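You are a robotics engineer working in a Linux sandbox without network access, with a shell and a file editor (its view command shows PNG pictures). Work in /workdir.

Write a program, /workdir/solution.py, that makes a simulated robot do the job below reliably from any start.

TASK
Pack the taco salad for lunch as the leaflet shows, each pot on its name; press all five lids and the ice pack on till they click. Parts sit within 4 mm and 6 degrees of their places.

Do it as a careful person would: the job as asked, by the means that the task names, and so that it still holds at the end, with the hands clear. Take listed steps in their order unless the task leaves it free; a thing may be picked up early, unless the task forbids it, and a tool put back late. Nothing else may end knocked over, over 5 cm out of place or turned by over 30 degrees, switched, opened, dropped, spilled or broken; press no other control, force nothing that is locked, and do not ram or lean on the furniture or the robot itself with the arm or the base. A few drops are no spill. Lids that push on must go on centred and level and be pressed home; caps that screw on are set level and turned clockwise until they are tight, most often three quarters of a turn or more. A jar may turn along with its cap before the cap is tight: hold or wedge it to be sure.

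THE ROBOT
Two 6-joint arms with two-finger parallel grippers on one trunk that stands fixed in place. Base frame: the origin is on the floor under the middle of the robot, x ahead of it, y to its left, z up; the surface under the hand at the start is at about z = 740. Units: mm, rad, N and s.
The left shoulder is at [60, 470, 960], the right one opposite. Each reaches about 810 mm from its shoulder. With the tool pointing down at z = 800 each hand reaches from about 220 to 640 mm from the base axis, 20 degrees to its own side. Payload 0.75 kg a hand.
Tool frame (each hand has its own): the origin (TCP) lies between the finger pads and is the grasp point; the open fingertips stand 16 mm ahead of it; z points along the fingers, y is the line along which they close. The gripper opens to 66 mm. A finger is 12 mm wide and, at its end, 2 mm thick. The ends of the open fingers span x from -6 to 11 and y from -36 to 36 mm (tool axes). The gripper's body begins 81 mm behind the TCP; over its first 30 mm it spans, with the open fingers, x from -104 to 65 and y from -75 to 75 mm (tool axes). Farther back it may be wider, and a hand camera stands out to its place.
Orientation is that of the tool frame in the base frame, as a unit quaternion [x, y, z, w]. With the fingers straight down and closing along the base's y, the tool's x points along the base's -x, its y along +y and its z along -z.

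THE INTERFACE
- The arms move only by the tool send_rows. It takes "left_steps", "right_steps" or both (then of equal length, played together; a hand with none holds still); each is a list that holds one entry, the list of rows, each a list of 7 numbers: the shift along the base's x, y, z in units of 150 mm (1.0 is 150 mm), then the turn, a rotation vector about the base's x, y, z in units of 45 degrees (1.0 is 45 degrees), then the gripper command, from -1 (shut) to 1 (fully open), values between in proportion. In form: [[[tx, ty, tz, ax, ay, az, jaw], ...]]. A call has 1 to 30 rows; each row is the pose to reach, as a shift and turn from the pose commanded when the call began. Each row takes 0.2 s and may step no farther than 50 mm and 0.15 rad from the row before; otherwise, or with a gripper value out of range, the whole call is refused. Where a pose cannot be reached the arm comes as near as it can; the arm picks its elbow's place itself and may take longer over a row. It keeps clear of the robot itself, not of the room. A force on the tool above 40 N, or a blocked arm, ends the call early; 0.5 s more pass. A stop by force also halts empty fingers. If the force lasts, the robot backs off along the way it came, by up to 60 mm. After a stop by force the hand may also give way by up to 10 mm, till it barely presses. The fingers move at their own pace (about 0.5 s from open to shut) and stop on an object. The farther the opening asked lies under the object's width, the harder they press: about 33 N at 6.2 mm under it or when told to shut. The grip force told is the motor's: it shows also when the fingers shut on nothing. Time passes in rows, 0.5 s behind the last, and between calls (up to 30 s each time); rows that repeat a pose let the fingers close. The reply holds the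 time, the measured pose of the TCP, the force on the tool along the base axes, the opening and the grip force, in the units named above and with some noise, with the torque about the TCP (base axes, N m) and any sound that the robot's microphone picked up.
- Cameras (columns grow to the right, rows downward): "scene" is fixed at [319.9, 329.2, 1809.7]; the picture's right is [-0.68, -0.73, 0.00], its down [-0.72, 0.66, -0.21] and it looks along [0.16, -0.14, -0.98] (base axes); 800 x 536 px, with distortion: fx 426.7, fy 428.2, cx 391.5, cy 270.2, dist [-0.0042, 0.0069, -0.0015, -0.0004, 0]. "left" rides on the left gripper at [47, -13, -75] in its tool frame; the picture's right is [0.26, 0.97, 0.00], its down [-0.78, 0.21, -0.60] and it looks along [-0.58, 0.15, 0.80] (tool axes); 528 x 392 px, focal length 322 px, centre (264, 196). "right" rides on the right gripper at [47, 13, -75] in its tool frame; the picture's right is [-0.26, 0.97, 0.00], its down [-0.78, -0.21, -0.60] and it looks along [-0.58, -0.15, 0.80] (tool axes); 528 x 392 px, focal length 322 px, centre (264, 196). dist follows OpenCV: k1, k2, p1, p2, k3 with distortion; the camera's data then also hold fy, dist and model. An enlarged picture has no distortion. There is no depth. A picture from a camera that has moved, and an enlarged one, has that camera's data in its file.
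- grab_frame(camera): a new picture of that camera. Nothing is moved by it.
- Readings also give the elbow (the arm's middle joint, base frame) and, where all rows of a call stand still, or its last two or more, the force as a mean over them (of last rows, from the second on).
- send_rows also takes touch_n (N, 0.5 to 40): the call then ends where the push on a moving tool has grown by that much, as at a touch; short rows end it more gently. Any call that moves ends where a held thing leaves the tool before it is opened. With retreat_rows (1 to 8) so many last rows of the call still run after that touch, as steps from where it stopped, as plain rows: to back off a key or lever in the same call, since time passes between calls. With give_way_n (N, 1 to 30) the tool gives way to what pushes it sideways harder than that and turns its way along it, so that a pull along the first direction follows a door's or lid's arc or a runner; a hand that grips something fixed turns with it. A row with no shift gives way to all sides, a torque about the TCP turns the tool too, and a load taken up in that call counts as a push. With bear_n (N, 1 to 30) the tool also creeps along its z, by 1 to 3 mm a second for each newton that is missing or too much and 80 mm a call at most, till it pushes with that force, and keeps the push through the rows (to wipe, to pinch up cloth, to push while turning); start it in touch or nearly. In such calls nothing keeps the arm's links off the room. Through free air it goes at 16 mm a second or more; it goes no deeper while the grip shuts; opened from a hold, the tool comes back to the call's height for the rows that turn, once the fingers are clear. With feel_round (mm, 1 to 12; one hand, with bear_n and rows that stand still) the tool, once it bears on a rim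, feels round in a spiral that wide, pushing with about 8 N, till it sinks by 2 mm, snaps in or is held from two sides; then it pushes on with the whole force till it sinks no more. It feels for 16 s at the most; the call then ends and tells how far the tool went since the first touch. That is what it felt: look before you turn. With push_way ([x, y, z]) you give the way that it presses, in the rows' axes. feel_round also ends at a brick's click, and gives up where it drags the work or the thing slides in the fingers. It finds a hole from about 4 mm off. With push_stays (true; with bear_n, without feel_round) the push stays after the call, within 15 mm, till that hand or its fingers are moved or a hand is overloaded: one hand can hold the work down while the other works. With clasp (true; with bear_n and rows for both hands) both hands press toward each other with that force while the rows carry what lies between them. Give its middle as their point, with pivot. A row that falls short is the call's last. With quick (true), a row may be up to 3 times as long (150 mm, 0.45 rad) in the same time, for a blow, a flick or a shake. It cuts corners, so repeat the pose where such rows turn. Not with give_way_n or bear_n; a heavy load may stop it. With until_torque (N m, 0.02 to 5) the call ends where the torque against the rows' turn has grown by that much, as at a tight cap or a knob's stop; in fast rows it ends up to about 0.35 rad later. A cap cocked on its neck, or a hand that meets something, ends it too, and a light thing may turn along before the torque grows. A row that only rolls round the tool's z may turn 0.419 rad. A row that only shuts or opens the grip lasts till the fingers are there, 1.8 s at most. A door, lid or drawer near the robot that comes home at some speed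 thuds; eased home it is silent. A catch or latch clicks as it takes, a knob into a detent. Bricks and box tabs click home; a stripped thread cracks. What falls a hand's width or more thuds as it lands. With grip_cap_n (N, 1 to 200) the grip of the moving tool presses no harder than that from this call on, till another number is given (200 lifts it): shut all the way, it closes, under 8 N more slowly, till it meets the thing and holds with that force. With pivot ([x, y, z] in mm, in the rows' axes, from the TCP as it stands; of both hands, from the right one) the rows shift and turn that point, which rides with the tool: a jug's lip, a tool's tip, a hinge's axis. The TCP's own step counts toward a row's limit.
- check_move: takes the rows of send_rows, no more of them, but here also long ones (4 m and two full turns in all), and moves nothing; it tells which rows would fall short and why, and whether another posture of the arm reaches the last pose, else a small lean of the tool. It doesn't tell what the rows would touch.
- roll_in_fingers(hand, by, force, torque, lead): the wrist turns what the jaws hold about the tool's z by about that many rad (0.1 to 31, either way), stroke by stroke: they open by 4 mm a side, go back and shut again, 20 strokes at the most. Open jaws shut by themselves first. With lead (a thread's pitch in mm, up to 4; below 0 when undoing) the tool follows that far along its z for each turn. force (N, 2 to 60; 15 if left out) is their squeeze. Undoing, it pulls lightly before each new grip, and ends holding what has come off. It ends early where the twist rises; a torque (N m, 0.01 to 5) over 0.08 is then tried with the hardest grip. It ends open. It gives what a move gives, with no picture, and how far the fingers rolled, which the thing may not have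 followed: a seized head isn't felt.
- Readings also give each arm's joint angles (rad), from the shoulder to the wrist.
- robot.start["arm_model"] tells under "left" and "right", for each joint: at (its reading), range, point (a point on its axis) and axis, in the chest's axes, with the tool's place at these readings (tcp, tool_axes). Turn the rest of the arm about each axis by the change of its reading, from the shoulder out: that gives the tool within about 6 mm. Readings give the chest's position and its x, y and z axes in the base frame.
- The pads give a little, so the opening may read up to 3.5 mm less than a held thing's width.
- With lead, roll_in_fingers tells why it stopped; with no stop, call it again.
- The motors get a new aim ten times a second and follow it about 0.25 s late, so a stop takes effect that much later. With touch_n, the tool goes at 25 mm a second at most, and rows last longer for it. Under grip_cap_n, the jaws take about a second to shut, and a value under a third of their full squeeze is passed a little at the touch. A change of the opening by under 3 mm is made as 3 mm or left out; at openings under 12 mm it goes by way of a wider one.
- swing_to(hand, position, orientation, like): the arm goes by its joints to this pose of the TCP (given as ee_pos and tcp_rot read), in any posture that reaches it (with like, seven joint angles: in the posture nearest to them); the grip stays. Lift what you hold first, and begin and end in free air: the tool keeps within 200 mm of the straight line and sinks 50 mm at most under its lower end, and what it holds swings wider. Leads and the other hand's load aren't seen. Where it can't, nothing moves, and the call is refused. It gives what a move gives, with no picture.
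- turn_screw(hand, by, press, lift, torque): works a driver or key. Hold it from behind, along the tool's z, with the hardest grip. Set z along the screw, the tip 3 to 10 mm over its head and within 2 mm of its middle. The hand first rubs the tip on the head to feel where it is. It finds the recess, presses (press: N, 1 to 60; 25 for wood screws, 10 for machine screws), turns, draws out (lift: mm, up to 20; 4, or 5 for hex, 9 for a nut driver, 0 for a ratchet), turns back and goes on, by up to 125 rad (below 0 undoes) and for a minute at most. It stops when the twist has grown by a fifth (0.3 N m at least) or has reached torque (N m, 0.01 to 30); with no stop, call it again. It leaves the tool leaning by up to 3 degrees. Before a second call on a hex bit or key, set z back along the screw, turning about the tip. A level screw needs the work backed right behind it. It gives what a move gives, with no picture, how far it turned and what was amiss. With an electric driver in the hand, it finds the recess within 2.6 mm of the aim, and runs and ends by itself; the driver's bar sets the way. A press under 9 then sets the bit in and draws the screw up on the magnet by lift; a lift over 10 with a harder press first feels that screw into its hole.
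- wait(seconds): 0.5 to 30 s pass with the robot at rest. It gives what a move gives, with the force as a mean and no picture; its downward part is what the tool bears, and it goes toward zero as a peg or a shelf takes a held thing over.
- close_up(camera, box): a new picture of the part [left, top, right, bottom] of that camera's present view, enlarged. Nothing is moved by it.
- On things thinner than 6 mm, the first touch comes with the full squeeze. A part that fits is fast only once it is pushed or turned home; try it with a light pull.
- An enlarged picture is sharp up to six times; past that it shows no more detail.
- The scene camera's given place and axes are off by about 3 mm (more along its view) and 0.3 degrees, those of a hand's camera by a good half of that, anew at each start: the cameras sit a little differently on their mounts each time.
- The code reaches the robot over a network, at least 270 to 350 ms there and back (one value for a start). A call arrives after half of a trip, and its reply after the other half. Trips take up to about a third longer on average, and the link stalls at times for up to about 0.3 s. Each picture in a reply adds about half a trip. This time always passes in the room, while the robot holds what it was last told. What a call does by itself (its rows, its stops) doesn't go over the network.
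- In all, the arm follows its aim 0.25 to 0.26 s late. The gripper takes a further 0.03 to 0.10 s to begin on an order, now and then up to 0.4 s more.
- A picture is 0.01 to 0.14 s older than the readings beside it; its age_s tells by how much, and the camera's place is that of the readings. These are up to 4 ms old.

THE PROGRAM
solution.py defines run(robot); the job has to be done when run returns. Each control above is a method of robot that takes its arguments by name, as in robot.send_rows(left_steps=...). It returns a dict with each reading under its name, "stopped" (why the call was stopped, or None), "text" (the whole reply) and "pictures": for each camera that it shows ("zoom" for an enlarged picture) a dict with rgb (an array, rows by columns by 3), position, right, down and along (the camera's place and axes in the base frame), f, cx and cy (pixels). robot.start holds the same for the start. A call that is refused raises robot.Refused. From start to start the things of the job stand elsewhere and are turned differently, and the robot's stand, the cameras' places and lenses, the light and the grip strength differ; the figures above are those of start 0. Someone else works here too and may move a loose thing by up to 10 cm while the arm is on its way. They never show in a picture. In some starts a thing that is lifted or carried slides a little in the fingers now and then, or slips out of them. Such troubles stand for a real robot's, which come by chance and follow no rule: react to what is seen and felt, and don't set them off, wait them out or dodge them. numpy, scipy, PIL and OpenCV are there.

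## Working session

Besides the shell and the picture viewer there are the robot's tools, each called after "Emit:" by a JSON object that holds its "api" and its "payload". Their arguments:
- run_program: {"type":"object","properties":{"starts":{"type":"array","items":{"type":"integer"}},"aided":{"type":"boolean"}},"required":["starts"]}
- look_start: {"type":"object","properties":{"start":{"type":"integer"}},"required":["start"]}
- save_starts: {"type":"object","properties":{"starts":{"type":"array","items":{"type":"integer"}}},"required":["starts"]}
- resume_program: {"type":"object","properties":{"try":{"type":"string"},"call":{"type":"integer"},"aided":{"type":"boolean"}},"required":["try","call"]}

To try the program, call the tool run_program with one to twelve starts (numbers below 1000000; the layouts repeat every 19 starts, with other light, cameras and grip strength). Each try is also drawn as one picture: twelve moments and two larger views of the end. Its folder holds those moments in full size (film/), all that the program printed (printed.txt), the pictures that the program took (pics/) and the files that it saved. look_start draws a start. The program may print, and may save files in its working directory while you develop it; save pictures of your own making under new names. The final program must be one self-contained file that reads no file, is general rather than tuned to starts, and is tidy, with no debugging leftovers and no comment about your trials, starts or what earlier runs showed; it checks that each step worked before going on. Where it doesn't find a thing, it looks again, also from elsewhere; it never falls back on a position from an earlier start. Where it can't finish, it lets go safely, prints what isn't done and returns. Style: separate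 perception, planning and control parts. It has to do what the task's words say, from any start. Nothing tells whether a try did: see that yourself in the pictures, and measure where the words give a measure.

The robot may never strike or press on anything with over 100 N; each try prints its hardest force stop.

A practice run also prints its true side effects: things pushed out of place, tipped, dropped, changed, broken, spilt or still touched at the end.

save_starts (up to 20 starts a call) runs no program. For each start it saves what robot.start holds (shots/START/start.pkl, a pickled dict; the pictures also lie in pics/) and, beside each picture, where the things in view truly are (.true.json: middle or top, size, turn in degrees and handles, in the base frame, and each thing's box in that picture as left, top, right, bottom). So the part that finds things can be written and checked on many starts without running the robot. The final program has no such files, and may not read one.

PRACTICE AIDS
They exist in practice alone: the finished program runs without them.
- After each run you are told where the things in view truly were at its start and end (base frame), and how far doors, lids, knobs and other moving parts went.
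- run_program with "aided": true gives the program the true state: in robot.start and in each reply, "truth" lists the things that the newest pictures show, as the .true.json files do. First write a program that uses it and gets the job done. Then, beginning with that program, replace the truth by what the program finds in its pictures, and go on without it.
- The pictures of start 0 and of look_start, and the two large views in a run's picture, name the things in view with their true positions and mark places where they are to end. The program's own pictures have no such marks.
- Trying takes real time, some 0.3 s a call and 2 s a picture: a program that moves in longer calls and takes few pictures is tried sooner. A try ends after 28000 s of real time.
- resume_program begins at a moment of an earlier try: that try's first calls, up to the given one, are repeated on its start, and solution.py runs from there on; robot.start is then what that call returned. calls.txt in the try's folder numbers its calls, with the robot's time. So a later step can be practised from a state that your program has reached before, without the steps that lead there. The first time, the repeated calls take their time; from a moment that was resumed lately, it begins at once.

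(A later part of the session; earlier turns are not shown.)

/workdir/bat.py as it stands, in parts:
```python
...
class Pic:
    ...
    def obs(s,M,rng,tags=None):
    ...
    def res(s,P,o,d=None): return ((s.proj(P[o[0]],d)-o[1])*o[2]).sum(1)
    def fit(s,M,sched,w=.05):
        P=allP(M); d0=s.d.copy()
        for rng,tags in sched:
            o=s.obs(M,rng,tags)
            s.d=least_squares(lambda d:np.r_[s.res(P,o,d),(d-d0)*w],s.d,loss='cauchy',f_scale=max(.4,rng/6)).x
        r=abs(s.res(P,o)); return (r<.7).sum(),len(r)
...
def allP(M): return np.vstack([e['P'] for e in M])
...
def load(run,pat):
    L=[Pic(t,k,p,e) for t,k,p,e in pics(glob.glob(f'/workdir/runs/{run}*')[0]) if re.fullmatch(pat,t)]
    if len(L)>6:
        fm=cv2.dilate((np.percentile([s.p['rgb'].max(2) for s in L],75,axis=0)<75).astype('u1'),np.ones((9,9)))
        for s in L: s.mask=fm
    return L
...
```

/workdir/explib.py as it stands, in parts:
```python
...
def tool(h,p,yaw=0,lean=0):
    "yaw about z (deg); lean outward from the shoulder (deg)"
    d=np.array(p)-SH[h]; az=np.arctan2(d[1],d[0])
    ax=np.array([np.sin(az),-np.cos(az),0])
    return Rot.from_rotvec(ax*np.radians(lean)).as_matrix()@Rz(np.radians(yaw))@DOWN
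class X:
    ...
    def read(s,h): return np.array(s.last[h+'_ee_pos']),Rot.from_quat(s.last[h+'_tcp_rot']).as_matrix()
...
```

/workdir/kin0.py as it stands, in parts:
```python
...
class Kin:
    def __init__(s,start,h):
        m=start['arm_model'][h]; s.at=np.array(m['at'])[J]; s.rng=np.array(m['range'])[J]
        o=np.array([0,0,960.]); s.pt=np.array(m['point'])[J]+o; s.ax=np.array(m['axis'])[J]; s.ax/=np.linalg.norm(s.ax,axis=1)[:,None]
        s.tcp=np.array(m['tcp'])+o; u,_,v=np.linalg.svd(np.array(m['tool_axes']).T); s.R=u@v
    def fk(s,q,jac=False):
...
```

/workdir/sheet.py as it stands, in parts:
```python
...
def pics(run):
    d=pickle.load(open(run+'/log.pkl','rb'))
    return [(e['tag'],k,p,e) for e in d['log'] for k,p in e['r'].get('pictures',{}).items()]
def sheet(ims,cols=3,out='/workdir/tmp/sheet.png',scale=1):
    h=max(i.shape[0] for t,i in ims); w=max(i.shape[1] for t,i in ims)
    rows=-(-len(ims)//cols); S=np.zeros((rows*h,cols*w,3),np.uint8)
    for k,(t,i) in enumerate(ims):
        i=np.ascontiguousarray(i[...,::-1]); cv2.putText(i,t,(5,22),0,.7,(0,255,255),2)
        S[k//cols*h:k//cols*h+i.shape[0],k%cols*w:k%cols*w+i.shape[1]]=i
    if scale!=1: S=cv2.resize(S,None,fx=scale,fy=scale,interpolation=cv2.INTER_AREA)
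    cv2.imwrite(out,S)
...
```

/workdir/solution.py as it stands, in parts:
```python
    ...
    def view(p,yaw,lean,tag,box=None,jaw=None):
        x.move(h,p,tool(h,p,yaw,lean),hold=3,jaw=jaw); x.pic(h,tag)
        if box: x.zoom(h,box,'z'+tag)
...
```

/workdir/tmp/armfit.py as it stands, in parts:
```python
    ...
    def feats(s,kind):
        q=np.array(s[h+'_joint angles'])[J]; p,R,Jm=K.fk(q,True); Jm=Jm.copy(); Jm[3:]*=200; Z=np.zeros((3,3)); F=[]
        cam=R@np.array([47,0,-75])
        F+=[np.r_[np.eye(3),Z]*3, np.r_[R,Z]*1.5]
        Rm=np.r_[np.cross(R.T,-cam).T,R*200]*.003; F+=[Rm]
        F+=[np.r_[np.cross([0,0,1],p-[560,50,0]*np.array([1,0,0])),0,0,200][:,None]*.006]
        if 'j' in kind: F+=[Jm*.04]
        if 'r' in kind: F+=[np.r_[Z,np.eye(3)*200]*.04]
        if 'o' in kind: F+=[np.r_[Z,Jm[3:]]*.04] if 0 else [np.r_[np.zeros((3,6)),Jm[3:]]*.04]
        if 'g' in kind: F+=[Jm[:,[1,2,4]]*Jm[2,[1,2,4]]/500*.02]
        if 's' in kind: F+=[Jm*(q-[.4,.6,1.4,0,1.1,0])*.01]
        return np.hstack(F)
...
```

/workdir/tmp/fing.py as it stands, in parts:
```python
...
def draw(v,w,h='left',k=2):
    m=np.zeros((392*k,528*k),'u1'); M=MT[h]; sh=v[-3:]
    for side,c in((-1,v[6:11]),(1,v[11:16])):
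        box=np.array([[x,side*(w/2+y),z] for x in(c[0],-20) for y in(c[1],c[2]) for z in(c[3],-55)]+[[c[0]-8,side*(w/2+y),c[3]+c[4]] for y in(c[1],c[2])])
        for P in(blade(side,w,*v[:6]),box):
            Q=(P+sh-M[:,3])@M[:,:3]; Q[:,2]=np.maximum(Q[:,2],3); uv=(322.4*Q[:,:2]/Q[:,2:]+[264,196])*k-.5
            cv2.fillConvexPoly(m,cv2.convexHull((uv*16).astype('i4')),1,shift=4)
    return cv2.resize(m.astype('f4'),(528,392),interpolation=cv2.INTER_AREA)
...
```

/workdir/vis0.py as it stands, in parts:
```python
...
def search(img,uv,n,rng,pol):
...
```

View /workdir/tmp/sheet.png

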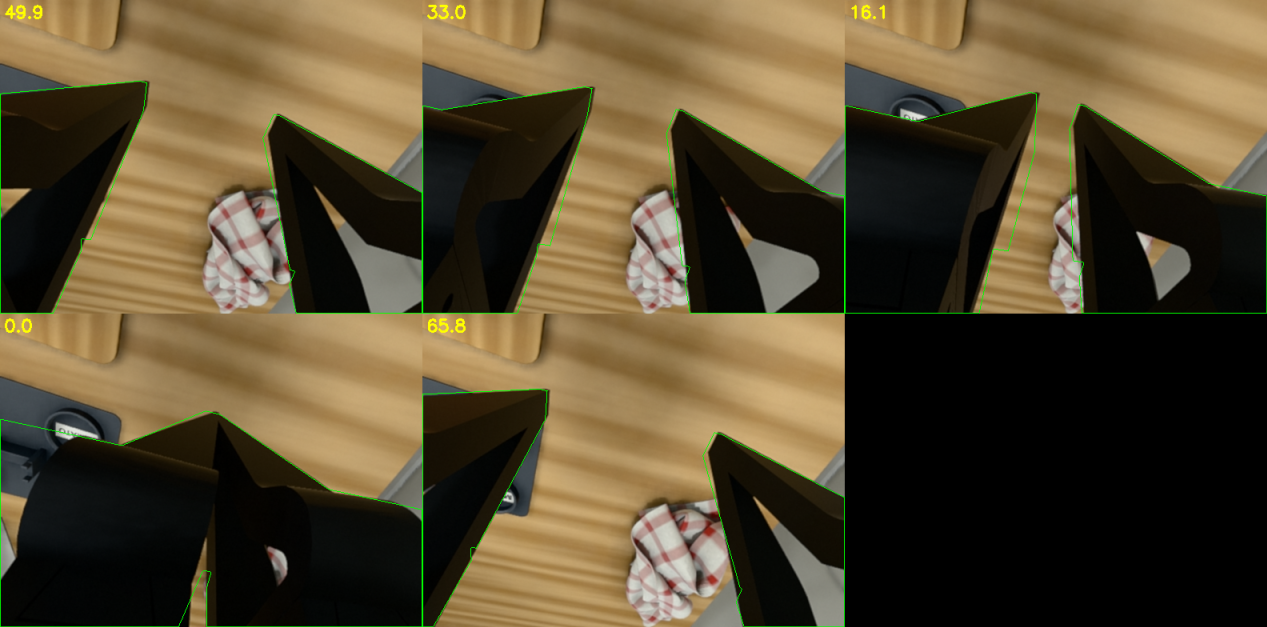

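```bash
cd /workdir; cat > tmp/fing2.py <<'EOF'
import sys; sys.path.insert(0,'/workdir')
from bat import *
MT=pickle.load(open('tmp/mount.pkl','rb'))
MT['left'][:,3]=[47,-12.6,-75]; MT['right'][:,3]=[47,12.6,-75]
class FP(Pic):
    def __init__(s,h,p,w): s.tag=h; s.p=p; s.mask=None; s.ch={}; s.d=np.zeros(6); s.M=MT[h]; s.w=w
    def pose(s,d=None):
        d=s.d if d is None else d; return s.M[:,3]+d[:3],s.M[:,:3]
def seg(a,b,n,N):
    a,b=np.array(a,float),np.array(b,float); P=a+(b-a)*np.linspace(.08,.92,n)[:,None]
    return dict(P=P,N=np.tile(np.array(N,float),(n,1)),T=np.tile((b-a)/np.linalg.norm(b-a),(n,1)),pol=1,vis='top',ch='lum',tag=0,thr=15)
def model(w,x0=-4.5,x1=7.2,t=2.5,bx0=-9.4,bx1=16,bt=15):
    M=[]
    for s in(1,-1):
        y=s*w/2
        M+=[seg([x0,y,16],[x1,y,16],6,[0,-s,0]),seg([x0,y,16],[bx0,y,-24],14,[-1,-s,0]),seg([x1,y+s*t,16],[bx1,y+s*bt,-24],14,[1,0,1])]
    return M
L=[]
for st in range(19):
    d=pickle.load(open(f'shots/{st}/start.pkl','rb'))
    for h in('left','right'):
        s=FP(h,d['pictures'][h],66); p=s.p; R=Rot.from_quat(d[h+'_tcp_rot']).as_matrix(); s.given=R.T@(np.array(p['position'])-d[h+'_ee_pos'])-s.M[:,3]; L.append(s)
for t,k,p,e in pics(glob.glob('runs/008*')[0]):
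    if t in('f0.5','f1'): s=FP('left',p,e['state']['left_gripper_width']); s.given=np.zeros(3); L.append(s)
g=dict(x0=-6,x1=6,t=2.5,bx0=-11,bx1=16,bt=15)
for s in L: s.fit(model(s.w,**g),[(16,None),(8,None),(4,None)],.3)
for rng in(4,3,2):
    Os=[s.obs(model(s.w,**g),rng) for s in L]
    def F(v):
        gg=dict(zip(g,v[:6])); D=np.c_[v[6:].reshape(-1,3),np.zeros((len(L),3))]
        return np.concatenate([s.res(allP(model(s.w,**gg)),o,d) for s,o,d in zip(L,Os,D)]+[D[:38,:3].mean(0)*30,(D[38]-D[39])*10])
    r=least_squares(F,np.r_[list(g.values()),np.ravel([s.d[:3] for s in L])],loss='cauchy',max_nfev=10); g=dict(zip(g,r.x[:6].round(2).tolist()))
    for s,d in zip(L,r.x[6:].reshape(-1,3)): s.d[:3]=d
    print(g,np.median(abs(r.fun)))
for s in L[:10]+L[-2:]: print(s.tag,s.d[:3],s.given)
print(np.std([s.d[:3] for s in L[:38]],0),np.std([s.given for s in L[:38]],0),np.std([s.d[:3]-s.given for s in L[:38]],0))
EOF
time python3 tmp/fing2.py
```

```text
{'x0': -3.29, 'x1': 7.19, 't': 0.1, 'bx0': -11.1, 'bx1': 15.45, 'bt': 16.9} 0.2711782124698271
{'x0': -1.26, 'x1': 8.72, 't': 0.86, 'bx0': -9.43, 'bx1': 16.89, 'bt': 17.75} 0.25705213892550594
{'x0': -5.51, 'x1': 4.35, 't': 1.28, 'bx0': -13.86, 'bx1': 12.55, 'bt': 18.06} 0.22185635032595225
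left [-4.63  0.42  2.37] [ 0.28 -0.49 -0.24]
right [-5.13 -0.17  0.55] [-1.07  0.87 -0.46]
left [-4.54  0.87  0.74] [-0.2  -0.54  0.13]
right [-5.4  -0.34  1.37] [ 1.05  0.73 -0.41]
left [-2.81 -0.16 -2.38] [-0.38  0.52  0.31]
right [-4.29 -0.6   1.12] [ 0.86 -1.62 -0.66]
left [-1.92 -1.56 -1.24] [ 0.55  0.76  0.11]
right [-5.93 -0.37  0.67] [-1.39 -0.83 -0.59]
left [-2.91  0.82 -4.09] [-0.25 -0.34  0.08]
right [-4.39  0.39  1.25] [ 0.77  1.18 -0.44]
left [-4.37  0.45  0.06] [ 0.  0.  0.]
left [-4.3   0.5   0.03] [ 0.  0.  0.]
[ 1.45  1.    1.79] [ 0.86  0.94  0.41] [ 1.42  1.43  1.95]
real	0m14.842s
user	0m17.255s
sys	0m0.084s
```

```bash
cd /workdir; python3 - <<'EOF'
s=open('tmp/fing2.py').read()
s=s.replace("L=[]\nfor st","L=[]\nfor st").replace("g=dict(x0=-6,x1=6,t=2.5,bx0=-11,bx1=16,bt=15)","g=dict(x0=-2.5,x1=8.3,t=1.3,bx0=-10,bx1=16.5,bt=18)")
s=s.replace("for rng in(4,3,2):","for rng in(5,4,3,2,2):")
s=s.replace("return np.concatenate([s.res(allP(model(s.w,**gg)),o,d) for s,o,d in zip(L,Os,D)]+[D[:38,:3].mean(0)*30,(D[38]-D[39])*10])",
"r=np.concatenate([s.res(allP(model(s.w,**gg)),o,d) for s,o,d in zip(L,Os,D)]); return np.r_[r/(1+r*r/.25)**.25,D[:38,:3].mean(0)*100,(D[38]-D[39])*10]").replace("loss='cauchy',max_nfev=10","max_nfev=15")
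s+="""
print([round(float(np.median(abs(s.res(allP(model(s.w,**g)),o)))),2) for s,o in zip(L,Os)])
ims=[(s.tag,s.draw(model(s.w,**g),o,2.5)[1][150:650,200:1100]) for s,o in list(zip(L,Os))[6:10]]; sheet(ims,2,scale=.8)
"""
open('tmp/fing2.py','w').write(s)
EOF
python3 tmp/fing2.py
```

```text
{'x0': -1.4, 'x1': 8.63, 't': 0.54, 'bx0': -9.5, 'bx1': 16.83, 'bt': 17.39} 0.27132949601411327
{'x0': -1.42, 'x1': 8.6, 't': 0.68, 'bx0': -9.5, 'bx1': 16.78, 'bt': 17.56} 0.2771929419980955
{'x0': -1.42, 'x1': 8.56, 't': 0.82, 'bx0': -9.58, 'bx1': 16.74, 'bt': 17.69} 0.2602940360716063
{'x0': -1.44, 'x1': 8.47, 't': 1.13, 'bx0': -9.76, 'bx1': 16.65, 'bt': 18.04} 0.2170196734877619
{'x0': -1.45, 'x1': 8.42, 't': 1.31, 'bx0': -9.84, 'bx1': 16.62, 'bt': 18.15} 0.20908945084609615
left [-0.67  0.56  2.78] [ 0.28 -0.49 -0.24]
right [-1.03 -0.13  0.53] [-1.07  0.87 -0.46]
left [-0.54  0.96  1.05] [-0.2  -0.54  0.13]
right [-1.29 -0.28  1.28] [ 1.05  0.73 -0.41]
left [ 1.24 -0.11 -2.22] [-0.38  0.52  0.31]
right [ 0.09 -0.21  0.06] [ 0.86 -1.62 -0.66]
left [ 2.12 -1.5  -1.05] [ 0.55  0.76  0.11]
right [-1.75 -0.24  0.36] [-1.39 -0.83 -0.59]
left [ 1.1   0.92 -3.84] [-0.25 -0.34  0.08]
right [-0.22  0.53  0.99] [ 0.77  1.18 -0.44]
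left [-0.24  0.44 -0.04] [ 0.  0.  0.]
left [-0.19  0.46 -0.05] [ 0.  0.  0.]
[ 1.46  1.01  1.79] [ 0.86  0.94  0.41] [ 1.44  1.43  1.92]
[0.18, 0.21, 0.19, 0.18, 0.19, 0.4, 0.14, 0.31, 0.23, 0.26, 0.4, 0.25, 0.2, 0.21, 0.12, 0.31, 0.14, 0.13, 0.19, 0.2, 0.25, 0.24, 0.28, 0.2, 0.13, 0.2, 0.35, 0.21, 0.23, 0.63, 0.26, 0.21, 0.14, 0.28, 0.2, 0.19, 0.12, 0.14, 0.19, 0.16]
```

View /workdir/tmp/sheet.png

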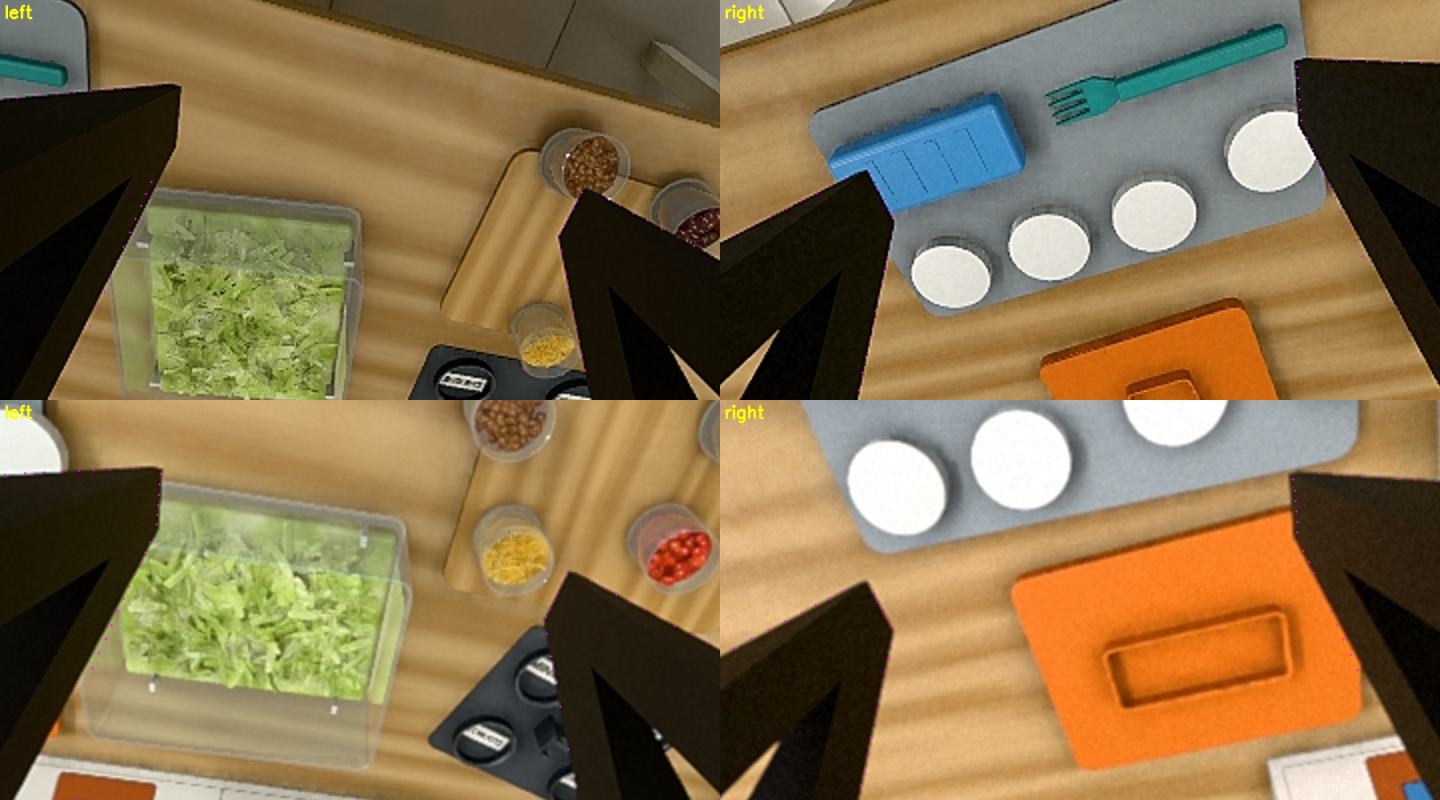

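```bash
cd /workdir
mkdir -p src; cat > src/10_geometry.py <<'EOF'
import itertools
from dataclasses import dataclass, field

import cv2
import numpy as np
from scipy.ndimage import maximum_filter1d
from scipy.spatial.transform import Rotation

# =====================================================================================================
# Geometry. Poses are 4 x 4 matrices, in mm and rad.
# =====================================================================================================

X, Y, Z = np.eye(3)
DEG = np.pi / 180


def turn(vector):
    """The rotation matrix of a rotation vector."""
    return cv2.Rodrigues(np.asarray(vector, float))[0]


def turn_vector(matrix):
    return Rotation.from_matrix(matrix).as_rotvec()


def pose_of(position=(0, 0, 0), rotation=np.eye(3)):
    pose = np.eye(4)
    pose[:3, :3], pose[:3, 3] = rotation, position
    return pose


def flat_pose(position, yaw=0.0):
    return pose_of(position, turn(Z * yaw))


def inverse(pose):
    return pose_of(-pose[:3, :3].T @ pose[:3, 3], pose[:3, :3].T)


def carry(pose, points):
    return np.asarray(points, float) @ pose[:3, :3].T + pose[:3, 3]


def nudged(pose, step):
    """The pose shifted by step[:3] and turned about its own origin by step[3:], in the outer axes."""
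    return pose_of(pose[:3, 3] + step[:3], turn(step[3:]) @ pose[:3, :3])


def step_between(first, second):
    return np.r_[second[:3, 3] - first[:3, 3], turn_vector(second[:3, :3] @ first[:3, :3].T)]


def raised(pose, height):
    return pose_of(pose[:3, 3] + Z * height, pose[:3, :3])


def yaw_of(pose):
    return np.arctan2(pose[1, 0] - pose[0, 1], pose[0, 0] + pose[1, 1])


def tilt_of(pose):
    return np.arccos(np.clip(pose[2, 2], -1, 1))


def levelled(pose):
    return flat_pose(pose[:3, 3], yaw_of(pose))


def apart(first, second):
    """The horizontal distance between two poses."""
    return np.linalg.norm(first[:2, 3] - second[:2, 3])


def unit(vectors):
    return vectors / np.maximum(np.linalg.norm(vectors, axis=-1, keepdims=True), 1e-9)


def wrapped(angle, period=2 * np.pi):
    return (angle + period / 2) % period - period / 2


def angle_about(axis, first, second):
    """The turn about the axis that takes the first vector nearest to the second."""
    return np.arctan2(axis @ np.cross(first, second), first @ second - (axis @ first) * (axis @ second))


def angle_between(first, second):
    return np.arccos(np.clip(unit(first) @ unit(second), -1, 1))


def orthonormal(matrix):
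    left, _, right = np.linalg.svd(np.asarray(matrix, float))
    return left @ right


def spread_of(sideways, height, tilt, yaw):
    """The covariance of a pose step, from standard deviations in mm and degrees."""
    return np.diag(np.square([sideways, sideways, height, tilt * DEG, tilt * DEG, yaw * DEG]))


def outline(half_x, half_y, radius, z, centre=(0, 0), spacing=4.0):
    """Points and outward normals round a level rounded rectangle; a circle if all three sizes agree."""
    core = np.array([half_x - radius, half_y - radius])
    points, normals = [], []
    for quarter, signs in enumerate([(1, 1), (-1, 1), (-1, -1), (1, -1)]):
        corner = core * signs
        count = int(round(radius * np.pi / 2 / spacing))
        for angle in (quarter + (np.arange(count) + 0.5) / max(count, 1)) * np.pi / 2:
            normals.append([np.cos(angle), np.sin(angle)])
            points.append(corner + radius * np.array(normals[-1]))
        normal = np.round([np.cos((quarter + 1) * np.pi / 2), np.sin((quarter + 1) * np.pi / 2)])
        length = 2 * core[quarter % 2]
        count = int(round(length / spacing))
        for share in (np.arange(count) + 0.5) / max(count, 1):
            normals.append(normal)
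            points.append(corner + radius * normal + share * length * np.array([-normal[1], normal[0]]))
    points = np.array(points) + centre
    return np.c_[points, np.full(len(points), z)], np.c_[normals, np.zeros(len(points))]
EOF
cat > src/30_fitting.py <<'EOF'


# =====================================================================================================
# Perception: pictures, and fitting a part's edges to them
# =====================================================================================================

CHANNELS = {
    'light': lambda r, g, b: (r + g + b) / 3,
    'blue': lambda r, g, b: b,
    'clear': lambda r, g, b: 200 * (b - r) / (r + b + 20),
    'orange': lambda r, g, b: 400 * (r - g) / (r + g + 20),
    'teal': lambda r, g, b: 200 * (g - r) / (r + g + 20),
    'leaf': lambda r, g, b: 200 * (g - b) / (g + b + 20) + 400 * (g - r) / (r + g + 20),
}


class Picture:
    """An undistorted picture with its camera's pose, and the hulls that are known to block its view."""

    def __init__(self, shot, pose):
        self.rgb = np.asarray(shot['rgb'])
        self.pose = pose
        self.focal = shot['f']
        self.centre = np.array([shot['cx'], shot['cy']]) - 0.5
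        self.blocked = np.zeros(self.rgb.shape[:2], np.uint8)
        self._channels = {}

    def channel(self, name):
        if name not in self._channels:
            smooth = cv2.GaussianBlur(self.rgb.astype(np.float32), (0, 0), 0.7)
            self._channels[name] = CHANNELS[name](*cv2.split(smooth))
        return self._channels[name]

    def project(self, points):
        local = (points - self.pose[:3, 3]) @ self.pose[:3, :3]
        return self.focal * local[..., :2] / np.maximum(local[..., 2:], 2.0) + self.centre

    def mask_of(self, hulls, margin):
        """The blocked pixels, with those of these hulls (arrays of points) and a margin in mm round them."""
        mask = self.blocked.copy()
        for hull in hulls:
            depth = (hull - self.pose[:3, 3]) @ self.pose[:3, 2]
            if depth.max() > 10:
                polygon = cv2.convexHull(np.clip(self.project(hull), -2e4, 2e4).astype(np.int32))
                cv2.fillConvexPoly(mask, polygon, 1)
                cv2.polylines(mask, [polygon], True, 1, int(2 * margin * self.focal / depth.max()) + 3)
        return mask

    def shows(self, pixels, mask):
        height, width = mask.shape
        inside = np.all((pixels > 2) & (pixels < [width - 3, height - 3]), axis=-1)
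        columns, rows = np.moveaxis(np.where(inside[..., None], pixels, 0).astype(int), -1, 0)
        return inside & (mask[rows, columns] == 0)


def sample(image, pixels):
    pixels = pixels.astype(np.float32)
    return cv2.remap(image, pixels[..., 0], pixels[..., 1], cv2.INTER_LINEAR, borderMode=cv2.BORDER_REPLICATE)


@dataclass
class Fit:
    """A pose found in a picture, what the picture says about it, and how well the edges bear it out."""
    pose: np.ndarray
    information: np.ndarray = field(default_factory=lambda: np.zeros((6, 6)))
    found: int = 0
    sought: int = 0

    @property
    def support(self):
        return self.found / max(self.sought, 1)


def edge_responses(picture, shape, pose, mask, offsets):
    """For each visible edge point: the edge's strength at these pixel offsets across it, and how a pose
    step moves it across."""
    eye = carry(inverse(pose), picture.pose[:3, 3])
    responses, slopes = [np.zeros((0, len(offsets)))], [np.zeros((0, 6))]
    for edges in shape.edges(eye):
        points = carry(pose, edges.points)
        pixels = picture.project(points)
        seen = picture.shows(pixels, mask) & ((points - picture.pose[:3, 3]) @ picture.pose[:3, 2] > 20)
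        if not seen.any():
            continue
        points, pixels = points[seen], pixels[seen]
        gain = np.stack([picture.project(points + 0.1 * axis) - pixels for axis in (X, Y, Z)], -1) * 10
        along = unit(np.einsum('nij,nj->ni', gain, edges.along[seen] @ pose[:3, :3].T))
        across = along[:, ::-1] * [1, -1]
        outward = np.einsum('ni,nij,nj->n', across, gain, edges.outward[seen] @ pose[:3, :3].T)
        across *= np.where(outward < 0, -1, 1)[:, None]
        slope = np.einsum('ni,nij->nj', across, gain)
        line = pixels[:, None] + offsets[:, None] * across[:, None]
        image = picture.channel(edges.channel)

        def level(shift):
            shifted = line + np.reshape(shift, (-1, 1, 1)) * across[:, None]
            return sum(sample(image, shifted + k * along[:, None]) for k in (-2, -1, 0, 1, 2)) / 5

        if edges.width:
            gap = edges.width * np.linalg.norm(slope, axis=1) / 2 + 1.5
            response = level(0.0) - (level(gap) + level(-gap)) / 2
        else:
            response = level(1.0) - level(-1.0)
        response = response * edges.sign if edges.sign else np.abs(response)
        responses.append(np.where(picture.shows(line, mask), response / edges.contrast, 0))
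        slopes.append(np.c_[slope, np.cross(points - pose[:3, 3], slope)])
    return np.vstack(responses), np.vstack(slopes)


def search_step(response, slopes, offsets, start, spread):
    """The pose step that puts most edge points on edges, by a narrowing random search."""
    random = np.random.default_rng(0)
    merit = np.clip(response, 0, None)
    merit = merit / (merit + 1)
    stiffness = np.linalg.inv(spread)
    rows = np.arange(len(merit))
    steps = np.vstack([np.zeros(6), start + random.normal(size=(1500, 6)) @ np.linalg.cholesky(spread).T])
    for slack in (5, 3, 2, 1, 0):
        wide = maximum_filter1d(merit, 2 * slack + 1) + maximum_filter1d(merit, slack | 1)
        wide[:, [0, -1]] = 0
        columns = np.clip(np.rint(steps @ slopes.T - offsets[0]), 0, len(offsets) - 1).astype(int)
        score = wide[rows, columns].mean(1) - 0.004 * np.sum((steps - start) @ stiffness * (steps - start), 1)
        best = steps[np.argsort(-score)[:25]]
        near = np.linalg.inv(slopes.T @ slopes / len(slopes) / (0.4 * slack + 0.2) ** 2 + 4 * stiffness)
        steps = np.vstack([best, np.repeat(best, 30, 0) + random.normal(size=(750, 6)) @ np.linalg.cholesky(near).T])
    return best[0]


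def fit_pose(picture, shape, guess, spread, hulls=(), margin=1.5):
    """Fit the shape's edges to the picture, starting from a guess with this covariance."""
    mask = picture.mask_of(hulls, margin)
    pose = guess
    for reach in (36, 12):
        offsets = np.arange(-reach, reach + 1.0)
        response, slopes = edge_responses(picture, shape, pose, mask, offsets)
        if len(slopes) < 8:
            return Fit(guess)
        pose = nudged(pose, search_step(response, slopes, offsets, step_between(pose, guess), spread))
    stiffness = np.linalg.inv(spread)
    offsets = np.arange(-3.5, 3.6, 0.5)
    for tolerance in (1.5, 1.0, 0.7):
        response, slopes = edge_responses(picture, shape, pose, mask, offsets)
        if len(slopes) < 8:
            return Fit(guess)
        peaks = 1 + np.argmax((response * np.exp(-(offsets / (3 * tolerance)) ** 2))[:, 1:-1], 1)
        before, peak, after = (response[np.arange(len(peaks)), peaks + k] for k in (-1, 0, 1))
        shifts = offsets[peaks] + 0.5 * np.clip((before - after) / np.minimum(2 * (before + after) - 4 * peak, -1e-6), -1, 1)
        strength = np.where(peak > 0.5, np.minimum(peak, 1.5) / 1.5, 0)
        home, step = step_between(pose, guess), np.zeros(6)
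        for _ in range(6):
            misses = shifts - slopes @ step
            weights = strength / (1 + (misses / tolerance) ** 2) ** 2
            information = slopes.T @ (slopes * weights[:, None])
            step = np.linalg.solve(information + stiffness, slopes.T @ (weights * shifts) + stiffness @ home)
        pose = nudged(pose, step)
    return Fit(pose, information, int(np.sum((np.abs(misses) < 1.2) & (peak > 0.7))), len(misses))
EOF
cat > src/50_control.py <<'EOF'


# =====================================================================================================
# Control: kinematics, the error of the readings, and motion that allows for the joints' friction
# =====================================================================================================

JOINTS = [0, 1, 3, 4, 5, 6]         # the entries of the joint readings that move
FULL_OPENING = 66.0
JOINT_PLAY = np.array([3.3, 14, 8.5, 2, 6.5, 3]) / 1000     # how far a joint trails its command, rad
JOINT_STIFFNESS = np.array([250, 350, 300, 80, 120, 40]) * 1000.0   # N mm / rad
ENCODER_STEP = 0.0015
LEAST_BEND = 0.42                   # of the elbow
LEAST_WRIST_BEND = 0.12


class Trouble(Exception):
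    """A step went wrong in a way that may be mended by looking again and repeating it."""


class Chain:
    """Forward and inverse kinematics of an arm, from the robot's own model of it."""

    def __init__(self, model, chest):
        self.home = np.array(model['at'])[JOINTS]
        self.limits = np.array(model['range'])[JOINTS]
        self.points = carry(chest, model['point'])[JOINTS]
        self.axes = unit(np.array(model['axis'])[JOINTS] @ chest[:3, :3].T)
        self.tool = chest @ pose_of(model['tcp'], orthonormal(np.transpose(model['tool_axes'])))
        self.shoulder = self.points[1]

    def links(self, joints):
        link = np.eye(4)
        for point, axis, angle in zip(self.points, self.axes, joints - self.home):
            rotation = turn(axis * angle)
            link = link @ pose_of(point - rotation @ point, rotation)
            yield link

    def forward(self, joints):
        return list(self.links(joints))[-1] @ self.tool

    def jacobian(self, joints):
        links = list(self.links(joints))
        tip = (links[-1] @ self.tool)[:3, 3]
        axes = np.array([link[:3, :3] @ axis for link, axis in zip(links, self.axes)])
        points = np.array([carry(link, point) for link, point in zip(links, self.points)])
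        return np.c_[np.cross(axes, tip - points), axes].T

    def solve(self, pose):
        """The elbow-up joint angles of a pose, or None if it is beyond the arm's length."""
        axes = self.axes
        upper, fore = self.points[2] - self.shoulder, self.points[4] - self.points[2]
        motion = pose @ inverse(self.tool)
        wrist = carry(motion, self.points[4]) - self.shoulder
        cosine = (wrist @ wrist - upper @ upper - fore @ fore) / (2 * np.linalg.norm(upper) * np.linalg.norm(fore))
        if abs(cosine) >= 1:
            return None
        change = np.zeros(6)
        change[0] = angle_about(axes[0], upper + fore, wrist)
        change[2] = np.arccos(cosine) - angle_between(upper, fore)
        waist, elbow = turn(axes[0] * change[0]), turn(axes[2] * change[2])
        change[1] = angle_about(axes[1], upper + elbow @ fore, waist.T @ wrist)
        rest = (waist @ turn(axes[1] * change[1]) @ elbow).T @ motion[:3, :3]
        forearm, hand = axes[3] * np.sign(axes[3] @ fore), axes[5] * np.sign(axes[5] @ self.tool[:3, 2])
        change[4] = angle_between(forearm, rest @ hand) - angle_between(forearm, hand)
        pitch = turn(axes[4] * change[4])
        change[3] = angle_about(axes[3], pitch @ hand, rest @ hand)
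        change[5] = turn_vector((turn(axes[3] * change[3]) @ pitch).T @ rest) @ axes[5]
        return wrapped(self.home + change)

    def comfortable(self, joints):
        """Whether these angles keep clear of the joints' ends and of the singular postures."""
        return bool(joints is not None and np.all(joints > self.limits[:, 0] + 0.12)
                    and np.all(joints < self.limits[:, 1] - 0.12)
                    and joints[2] > LEAST_BEND and joints[4] > LEAST_WRIST_BEND and abs(joints[3]) < 1.45)


class ReadingError:
    """How the hand truly stands against its readings, learnt from pictures by a Kalman filter.

    The parameters: a shift in the base frame, a shift in the tool frame, offsets of the six joints, and
    further offsets of the joints that only turn the hand.
    """

    def __init__(self, chain):
        self.chain = chain
        self.values = np.zeros(18)
        self.spread = np.diag(np.square(np.r_[4, 4, 4, 2, 2, 2, np.full(6, 0.6 * DEG),
                                              np.array([0.3, 0.5, 0.5, 4, 4, 5]) * DEG]))

    def step(self, joints, values=None):
        """The pose step from the read pose of the hand to the true one."""
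        values = self.values if values is None else values
        read = self.chain.forward(joints)
        position = self.chain.forward(joints + values[6:12])[:3, 3] + values[:3] + read[:3, :3] @ values[3:6]
        return step_between(read, pose_of(position, self.chain.forward(joints + values[6:12] + values[12:])[:3, :3]))

    def effect(self, joints, point):
        """How each parameter moves something that rides with the hand at this point."""
        base = self.step(joints)
        slopes = np.transpose([(self.step(joints, self.values + 1e-4 * axis) - base) / 1e-4 for axis in np.eye(18)])
        lever = point - self.chain.forward(joints)[:3, 3]
        slopes[:3] += np.cross(slopes[3:].T, lever).T
        return slopes

    def spread_at(self, joints, point):
        slopes = self.effect(joints, point)
        return slopes @ self.spread @ slopes.T + spread_of(0.5, 0.4, 0.15, 0.15)

    def learn(self, joints, fit, truth, truth_spread):
        """Update from a part that was seen at fit.pose and is known to stand at the truth."""
        slopes = self.effect(joints, fit.pose[:3, 3])
        noise = np.linalg.inv(fit.information + np.linalg.inv(spread_of(50, 50, 30, 30)))
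        noise = 2 * noise + truth_spread + spread_of(0.5, 0.4, 0.15, 0.15)
        gain = self.spread @ slopes.T @ np.linalg.inv(slopes @ self.spread @ slopes.T + noise)
        self.values = self.values + gain @ step_between(fit.pose, truth)
        self.spread = self.spread - gain @ slopes @ self.spread
        self.spread = (self.spread + self.spread.T) / 2


class Friction:
    """Each joint comes to rest at command + bias - play * direction; both are tracked as the arm moves."""

    def __init__(self):
        self.state = np.c_[[0, 0.015, 0, 0, 0, 0], JOINT_PLAY]
        self.spread = np.array([np.diag([0.01 ** 2, (0.3 * play + 0.001) ** 2]) for play in JOINT_PLAY])

    def lead(self, directions):
        """How far the command has to be ahead of the joints for them to move in these directions."""
        return self.state[:, 1] * directions - self.state[:, 0]

    def learn(self, lags, directions, slid, travel):
        for joint, (lag, direction) in enumerate(zip(lags, directions)):
            self.spread[joint] += np.diag([0.0004 ** 2 + (0.015 * travel) ** 2, 0.0001 ** 2])
            bias, play = self.state[joint]
            if not slid[joint]:
                if abs(lag - bias) <= play:
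                    continue
                direction = np.sign(bias - lag)
            slope = np.array([1.0, -direction])
            gain = self.spread[joint] @ slope / (slope @ self.spread[joint] @ slope + 0.0015 ** 2)
            self.state[joint] += gain * (lag - slope @ self.state[joint])
            self.state[joint, 1] = np.clip(self.state[joint, 1], 0.3 * JOINT_PLAY[joint], 3 * JOINT_PLAY[joint])
            self.spread[joint] -= np.outer(gain, slope @ self.spread[joint])


class Arm:
    """One arm. All poses given to it or asked of it are true poses of the hand, as far as they are known."""

    def __init__(self, robot, side):
        self.robot, self.side = robot, side
        start = robot.start
        self.chain = Chain(start['arm_model'][side], pose_of(start['chest position'], np.transpose(start['chest axes'])))
        self.error = ReadingError(self.chain)
        self.friction = Friction()
        self.mount = HAND_CAMERA[side]
        self.jaw = FULL_OPENING
        self.take(start)
        self.command = self.reading

    def take(self, reply):
        def value(name):
            return reply[f'{self.side}_{name}']

        self.reading = pose_of(value('ee_pos'), Rotation.from_quat(value('tcp_rot')).as_matrix())
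        solved = self.chain.solve(self.reading)
        read = np.array(value('joint angles'))[JOINTS]
        self.joints = solved if solved is not None and np.abs(solved - read).max() < 0.02 else read
        self.opening = value('gripper_width')
        self.force = np.array(reply.get(f'{self.side}_mean force', value('force')))
        self.heard = 'click' in reply['text']

    @property
    def pose(self):
        return nudged(self.reading, self.error.step(self.joints))

    def joints_for(self, pose, rounds=3):
        """The joint readings at which the hand truly has this pose, or None."""
        joints = self.chain.solve(nudged(pose, -self.error.step(self.joints)))
        for _ in range(rounds):
            if joints is not None:
                joints = self.chain.solve(nudged(pose, -self.error.step(joints)))
        return joints

    def reaches(self, pose):
        return self.chain.comfortable(self.joints_for(pose, 1))

    def photograph(self, zoom=1.0):
        """A picture from the hand camera, with the fingers masked."""
        if zoom > 1:
            half = np.array([264, 196]) / zoom
            centre = np.array([264, half[1]])
            box = [int(value) for value in np.r_[centre - half, centre + half]]
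            shot = self.robot.close_up(camera=self.side, box=box)['pictures']['zoom']
        else:
            shot = self.robot.grab_frame(camera=self.side)['pictures'][self.side]
        picture = Picture(shot, self.pose @ self.mount)
        picture.blocked = picture.mask_of([carry(self.pose, hull) for hull in finger_hulls(self.opening)], 1.0)
        return picture

    def send(self, commands, **options):
        """Play these joint commands as rows, splitting steps that are too long for one."""
        poses, last = [], self.command
        for pose in map(self.chain.forward, commands):
            step = step_between(last, pose)
            count = int(max(np.linalg.norm(step[:3]) / 48, np.linalg.norm(step[3:]) / 0.145)) + 1
            poses += [nudged(last, step * (k + 1) / count) for k in range(count)]
            last = pose
        jaw = float(np.clip(2 * self.jaw / FULL_OPENING - 1, -1, 1))
        heard = False
        for batch in np.array_split(poses, len(poses) // 24 + 1):
            steps = [step_between(self.command, pose) / np.repeat([150, 45 * DEG], 3) for pose in batch]
            reply = self.robot.send_rows(**{f'{self.side}_steps': [[[*map(float, step), jaw] for step in steps]]}, **options)
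            self.take(reply)
            self.heard = heard = heard or self.heard
            self.command = batch[-1]
            if reply['stopped'] or 'out of reach' in reply['text']:
                self.command = self.chain.forward(self.joints + self.friction.lead(0))
                self.friction.spread[:, 0, 0] += 0.02 ** 2
                raise Trouble(f'the {self.side} arm stopped: {reply["stopped"] or "out of reach"}')

    def follow(self, path, learn=True):
        """Move the joints along this path, leading each by its friction, and leave them at rest."""
        start = anchor = self.joints
        commands, directions = [], np.zeros(6)
        for joints in path:
            moving = np.abs(joints - anchor) > 0.5 * ENCODER_STEP
            directions = np.where(moving, np.sign(joints - anchor), directions)
            anchor = np.where(moving, joints, anchor)
            commands.append(joints + self.friction.lead(directions))
        resting = path[-1] + self.friction.lead(0.3 * directions)
        self.send(commands + [commands[-1]] * 2 + [resting] * 2)
        if learn:
            slid = (directions != 0) & (np.abs(self.joints - start) > 1.5 * ENCODER_STEP)
            self.friction.learn(self.joints - commands[-1], directions, slid, np.abs(path[-1] - start)[:3].max())

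    def path_to(self, poses):
        path = [self.joints_for(pose) for pose in poses]
        if any(joints is None or np.any(np.clip(joints, *self.chain.limits.T) != joints) or joints[2] < 0.25 for joints in path):
            raise Trouble(f'the {self.side} arm cannot reach that far')
        return path

    def line(self, goal, pace=15.0, learn=True):
        """Move straight to the goal, by about `pace` mm a row."""
        start = self.pose
        step = step_between(start, goal)
        count = int(max(np.linalg.norm(step[:3]), 200 * np.linalg.norm(step[3:])) / pace) + 1
        self.follow(self.path_to([nudged(start, step * (k + 1) / count) for k in range(count)]), learn)

    def travel(self, goal):
        """Swing round the shoulder to the goal, no lower than the lower end of the way."""
        start, (first, last) = self.pose, (self.joints, self.path_to([goal])[0])
        length = max(np.linalg.norm(goal[:3, 3] - start[:3, 3]) / 28, np.abs(last - first).max() / 0.09)
        shares = (1 - np.cos(np.linspace(0, np.pi, int(1.3 * length) + 3)[1:])) / 2
        path = []
        for share in shares:
            joints = first + share * (last - first)
            height = nudged(self.chain.forward(joints), self.error.step(joints))[2, 3]
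            sag = start[2, 3] + share * (goal[2, 3] - start[2, 3]) - height
            lifted = self.chain.solve(raised(self.chain.forward(joints), max(sag, 0)))
            path.append(lifted if self.chain.comfortable(lifted) and np.abs(lifted - joints).max() < 0.3 else joints)
        self.follow(path[:-1] + [last])

    def settle(self, goal, tolerance=0.7, tries=4):
        """Correct the hand's pose till it is within the tolerance (mm) of the goal."""
        for _ in range(tries):
            step = step_between(self.pose, goal)
            if np.linalg.norm(step[:3]) < tolerance and np.linalg.norm(step[3:]) < tolerance * 0.7 * DEG:
                break
            self.line(goal, pace=8)

    def set_jaw(self, opening, **options):
        self.jaw = opening
        self.send([self.chain.solve(self.command)] * 4, **options)

    def park(self):
        """Swing out to the arm's own side, clear of the table. This also makes the command known again."""
        pose = pose_of(self.chain.shoulder + [215, 30 * np.sign(self.chain.shoulder[1]), 70], np.diag([-1.0, 1, -1]))
        like = np.zeros(7)
        like[JOINTS] = self.chain.solve(pose)
        self.take(self.robot.swing_to(hand=self.side, position=pose[:3, 3].tolist(), like=like.tolist(),
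                                      orientation=Rotation.from_matrix(pose[:3, :3]).as_quat().tolist()))
        self.command = pose
        self.friction.spread[:, 0, 0] += 0.005 ** 2
EOF
cat > src/20_shapes.py <<'EOF'


# =====================================================================================================
# The parts and the hand: their sizes and the edges that a camera sees of them.
# A part's frame lies in the middle of its underside, with x along its length.
# =====================================================================================================

TABLE = 740.0
BOARD = 7.0
HAND_CAMERA = {
    'left': pose_of([47, -12.6, -75], orthonormal([[0.2569, -0.7759, -0.5761], [0.9664, 0.2061, 0.1534], [0, -0.5962, 0.8028]])),
    'right': pose_of([47, 12.6, -75], orthonormal([[-0.2569, -0.7759, -0.5761], [0.9664, -0.2061, -0.1534], [0, -0.5962, 0.8028]])),
}
FINGER_END = np.array([3.5, 0, 16.0])       # the middle between the fingertips, in the tool frame


@dataclass
class Edges:
    """Points on an edge. The sign tells whether the channel rises or falls outward (0: either); with a
    width the edge is a thin line, and the sign tells whether it is light or dark."""
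    points: np.ndarray
    outward: np.ndarray
    along: np.ndarray
    channel: str
    sign: int
    contrast: float
    width: float = 0.0


def level_edges(contour, keep, *look):
    points, outward = contour
    keep = np.broadcast_to(keep, len(points))
    return Edges(points[keep], outward[keep], np.cross(Z, outward[keep]), *look)


def straight_edges(start, end, outward, count, *look):
    start, end = np.array(start, float), np.array(end, float)
    points = start + (end - start) * ((np.arange(count) + 0.5) / count)[:, None]
    return Edges(points, np.tile(outward, (count, 1)), np.tile(unit(end - start), (count, 1)), *look)


def facing(contour, eye):
    """The cosine between a wall's outward normal and the way to the eye."""
    return np.sum(unit(eye - contour[0]) * contour[1], 1)


def side_edges(radius, low, high, eye, count, *look):
    """The two sides of an upright cylinder, as the eye sees them."""
    distance = np.hypot(*eye[:2])
    if distance < 1.3 * radius:
        return []
    angles = np.arctan2(eye[1], eye[0]) + np.arccos(radius / distance) * np.array([1, -1])
    return [straight_edges(radius * normal + Z * low, radius * normal + Z * high, normal, count, *look)
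            for normal in np.c_[np.cos(angles), np.sin(angles), [0, 0]]]


def finger_hulls(opening):
    hulls = []
    for side in (1, -1):
        blade = [[x, y, z] for z, xs, thick in ((16, (-2, 9), 2.5), (-44, (-14, 22), 25)) for x in xs for y in (0, thick)]
        carriage = [[x, y, z] for x, z in ((21, -38), (21, -55), (-20, -38), (-20, -55), (12, -29)) for y in (3, 65)]
        hulls += [(np.array(hull) + Y * opening / 2) * [1, side, 1] for hull in (blade, carriage)]
    return hulls


class Fingers:
    """The open fingers, in the tool frame."""

    def __init__(self, opening):
        self.half = opening / 2

    def edges(self, eye):
        edges = []
        for side in (1, -1):
            y = side * self.half
            edges += [straight_edges([-1.45, y, 16], [8.4, y, 16], -side * Y, 6, 'light', 1, 20),
                      straight_edges([-1.45, y, 16], [-9.85, y, -24], -X - side * Y, 14, 'light', 1, 20),
                      straight_edges([8.4, y + side * 1.3, 16], [16.6, y + side * 18.15, -24], X + Z, 14, 'light', 1, 20)]
        return edges


class Shape:
    """A part, bounded by a rounded box."""
    half = (0.0, 0.0)
    corner = 0.0
    height = 0.0

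    def contour(self, z, inset=0.0, spacing=5.0):
        return outline(self.half[0] - inset, self.half[1] - inset, max(self.corner - inset, 0), z, spacing=spacing)

    def hulls(self, pose):
        return [carry(pose, np.vstack([self.contour(z, spacing=8)[0] for z in (0, self.height)]))]

    def silhouette(self, eye, low, high, *look, spacing=5.0):
        """The outline against the background: the top edge on the far side, the bottom one on the near."""
        top, bottom = self.contour(high, spacing=spacing), self.contour(low, spacing=spacing)
        return [level_edges(top, facing(top, eye) < 0, *look), level_edges(bottom, facing(bottom, eye) > 0.1, *look)]


class Holder(Shape):
    half, corner, height = (95.5, 75.5), 10.5, 2.2
    wells = np.array([[-55, 42], [55, 42], [-55, -42], [55, -42]], float)
    ring_inner, ring_outer, ring_top = 23.5, 26.9, 11.6
    label_half, label_shift, label_z = (21.2, 7.8), 3.0, 2.8

    def __init__(self, in_tub=False):
        self.in_tub = in_tub

    def edges(self, eye):
        edges = self.silhouette(eye, 0, self.height, 'light', 1, 12, spacing=7)
        for well in self.wells:
            label = outline(*self.label_half, 0, self.label_z, well + [0, self.label_shift])
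            over_ring = label[0] + (eye - label[0]) * (self.ring_top - self.label_z) / (eye[2] - self.label_z)
            open_view = np.linalg.norm(over_ring[:, :2] - well, axis=1) < self.ring_inner - 1
            inner = outline(*[self.ring_inner] * 3, self.ring_top, well, 7)
            outer = outline(*[self.ring_outer] * 3, self.ring_top, well, 7)
            foot = outline(*[self.ring_outer] * 3, self.height, well, 7)
            edges += [level_edges(label, open_view, 'light', -1, 25),
                      level_edges(inner, facing(inner, eye) < -0.2, 'light', 1, 4),
                      level_edges(outer, facing(outer, eye) > 0.2, 'light', -1, 4),
                      level_edges(foot, facing(foot, eye) > 0.2, 'light', 1, 4)]
        return edges


class TubLid(Shape):
    half, corner, height = (104.0, 84.0), 13.3, 11.1
    frame_half, frame_corner, frame_wall, frame_top = (58.45, 26.65), 7.5, 3.0, 21.2

    def frame(self, z, inset=0.0):
        return outline(self.frame_half[0] - inset, self.frame_half[1] - inset, self.frame_corner - inset, z)

    def edges(self, eye):
        top = self.contour(self.height)
        edges = self.silhouette(eye, 0, self.height, 'orange', -1, 15)
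        edges.append(level_edges(top, facing(top, eye) > 0.2, 'light', -1, 6))
        for z, sign in ((self.frame_top, -1), (self.height, 1)):
            outer, inner = self.frame(z), self.frame(z, self.frame_wall)
            edges += [level_edges(outer, facing(outer, eye) > 0.2, 'light', sign, 5),
                      level_edges(inner, facing(inner, eye) < -0.2, 'light', -sign, 5)]
        return edges


class PotLid(Shape):
    half, corner, height = (27.0, 27.0), 27.0, 12.0

    def edges(self, eye):
        top, bottom = self.contour(self.height, spacing=2.5), self.contour(0, spacing=4)
        return [level_edges(top, True, 'blue', -1, 15),
                level_edges(bottom, facing(bottom, eye) > 0.25, 'light', 0, 10)]


class Pot(Shape):
    half, corner, height = (23.0, 23.0), 23.0, 42.0
    wall, foot_radius, foot_z = 1.6, 23.0, 0.0

    def edges(self, eye):
        rim, foot = self.contour(self.height, self.wall / 2, 2.5), outline(*[self.foot_radius] * 3, self.foot_z, spacing=2.5)
        return [level_edges(rim, True, 'blue', 1, 3, self.wall),
                level_edges(foot, facing(foot, eye) > 0.05, 'blue', -1, 6),
                *side_edges(self.half[0], 3, self.height - 3, eye, 10, 'blue', -1, 6)]


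class IcePack(Shape):
    half, corner, height = (55.0, 23.0), 4.0, 23.0
    low, high = 2.0, 20.0

    def edges(self, eye):
        return self.silhouette(eye, self.low, self.high, 'clear', -1, 15, spacing=3)


class Tub(Shape):
    half, corner, height = (100.0, 80.0), 12.0, 90.0
    wall = 2.0
    salad_half, salad_top = (92.0, 72.0), 30.0

    def edges(self, eye):
        rim = self.contour(self.height, self.wall / 2)
        return [level_edges(rim, True, 'blue', 1, 3, self.wall)]
EOF
cat > build.sh <<'EOF'
#!/bin/bash
# ./build.sh            -> final solution.py ; ./build.sh dev exp.py -> with logging and an experiment
cd /workdir; cat src/*.py > core.py
if [ "$1" = dev ]; then cat core.py dev.py $2 > solution.py; else cp core.py solution.py; fi
python3 -c "import ast;ast.parse(open('solution.py').read())"
EOF
chmod +x build.sh; cat src/*.py > core.py
cat > tmp/t1.py <<'EOF'
import sys,pickle,time; sys.path.insert(0,'/workdir')
from core import *
class R: pass
rng=np.random.default_rng(0)
for s in(0,7):
  r=R(); r.start=pickle.load(open(f'shots/{s}/start.pkl','rb'))
  for h in('left','right'):
    a=Arm(r,h); t=time.time(); e=[]
    for i in range(200):
        q=rng.uniform([-1,-.5,.4,-1.4,.15,-3],[1.3,1.,2.4,1.4,2,3]); z=a.chain.solve(a.chain.forward(q)); e.append(abs(z-q).max()); e[-1]=np.abs(step_between(a.chain.forward(z),a.chain.forward(q))).max()
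    print(h,np.percentile(e,[50,90,99]),(time.time()-t)/200,a.joints,r.start[h+'_joint angles'])
EOF
python3 tmp/t1.py
```

```text
left [0.04886634 0.0812434  0.10558815] 0.0004533421993255615 [0.68675736 0.0357978  1.4979783  0.00183432 1.62289491 0.68413496] [0.686, 0.037, 0.0, 1.497, 0.002, 1.625, 0.684]
right [0.0525137  0.08149482 0.10316686] 0.00045345187187194823 [0.94091423 0.44444709 1.15162889 0.00561874 1.55945566 0.93394567] [0.941, 0.447, 0.0, 1.148, 0.005, 1.562, 0.935]
left [0.0799396  0.12862231 0.15480655] 0.00045308470726013184 [1.01224270e+00 7.92536163e-01 6.65164005e-01 1.45363671e-05
 1.70036458e+00 1.00348882e+00] [1.012, 0.791, 0.0, 0.667, 0.002, 1.7, 1.005]
right [0.07361979 0.1165761  0.14366653] 0.0004504990577697754 [ 4.10683057e-01  9.71986265e-02  1.45785766e+00 -1.21455700e-03
  1.59878914e+00  4.09894388e-01] [0.41, 0.098, 0.0, 1.459, 0.0, 1.599, 0.408]
```

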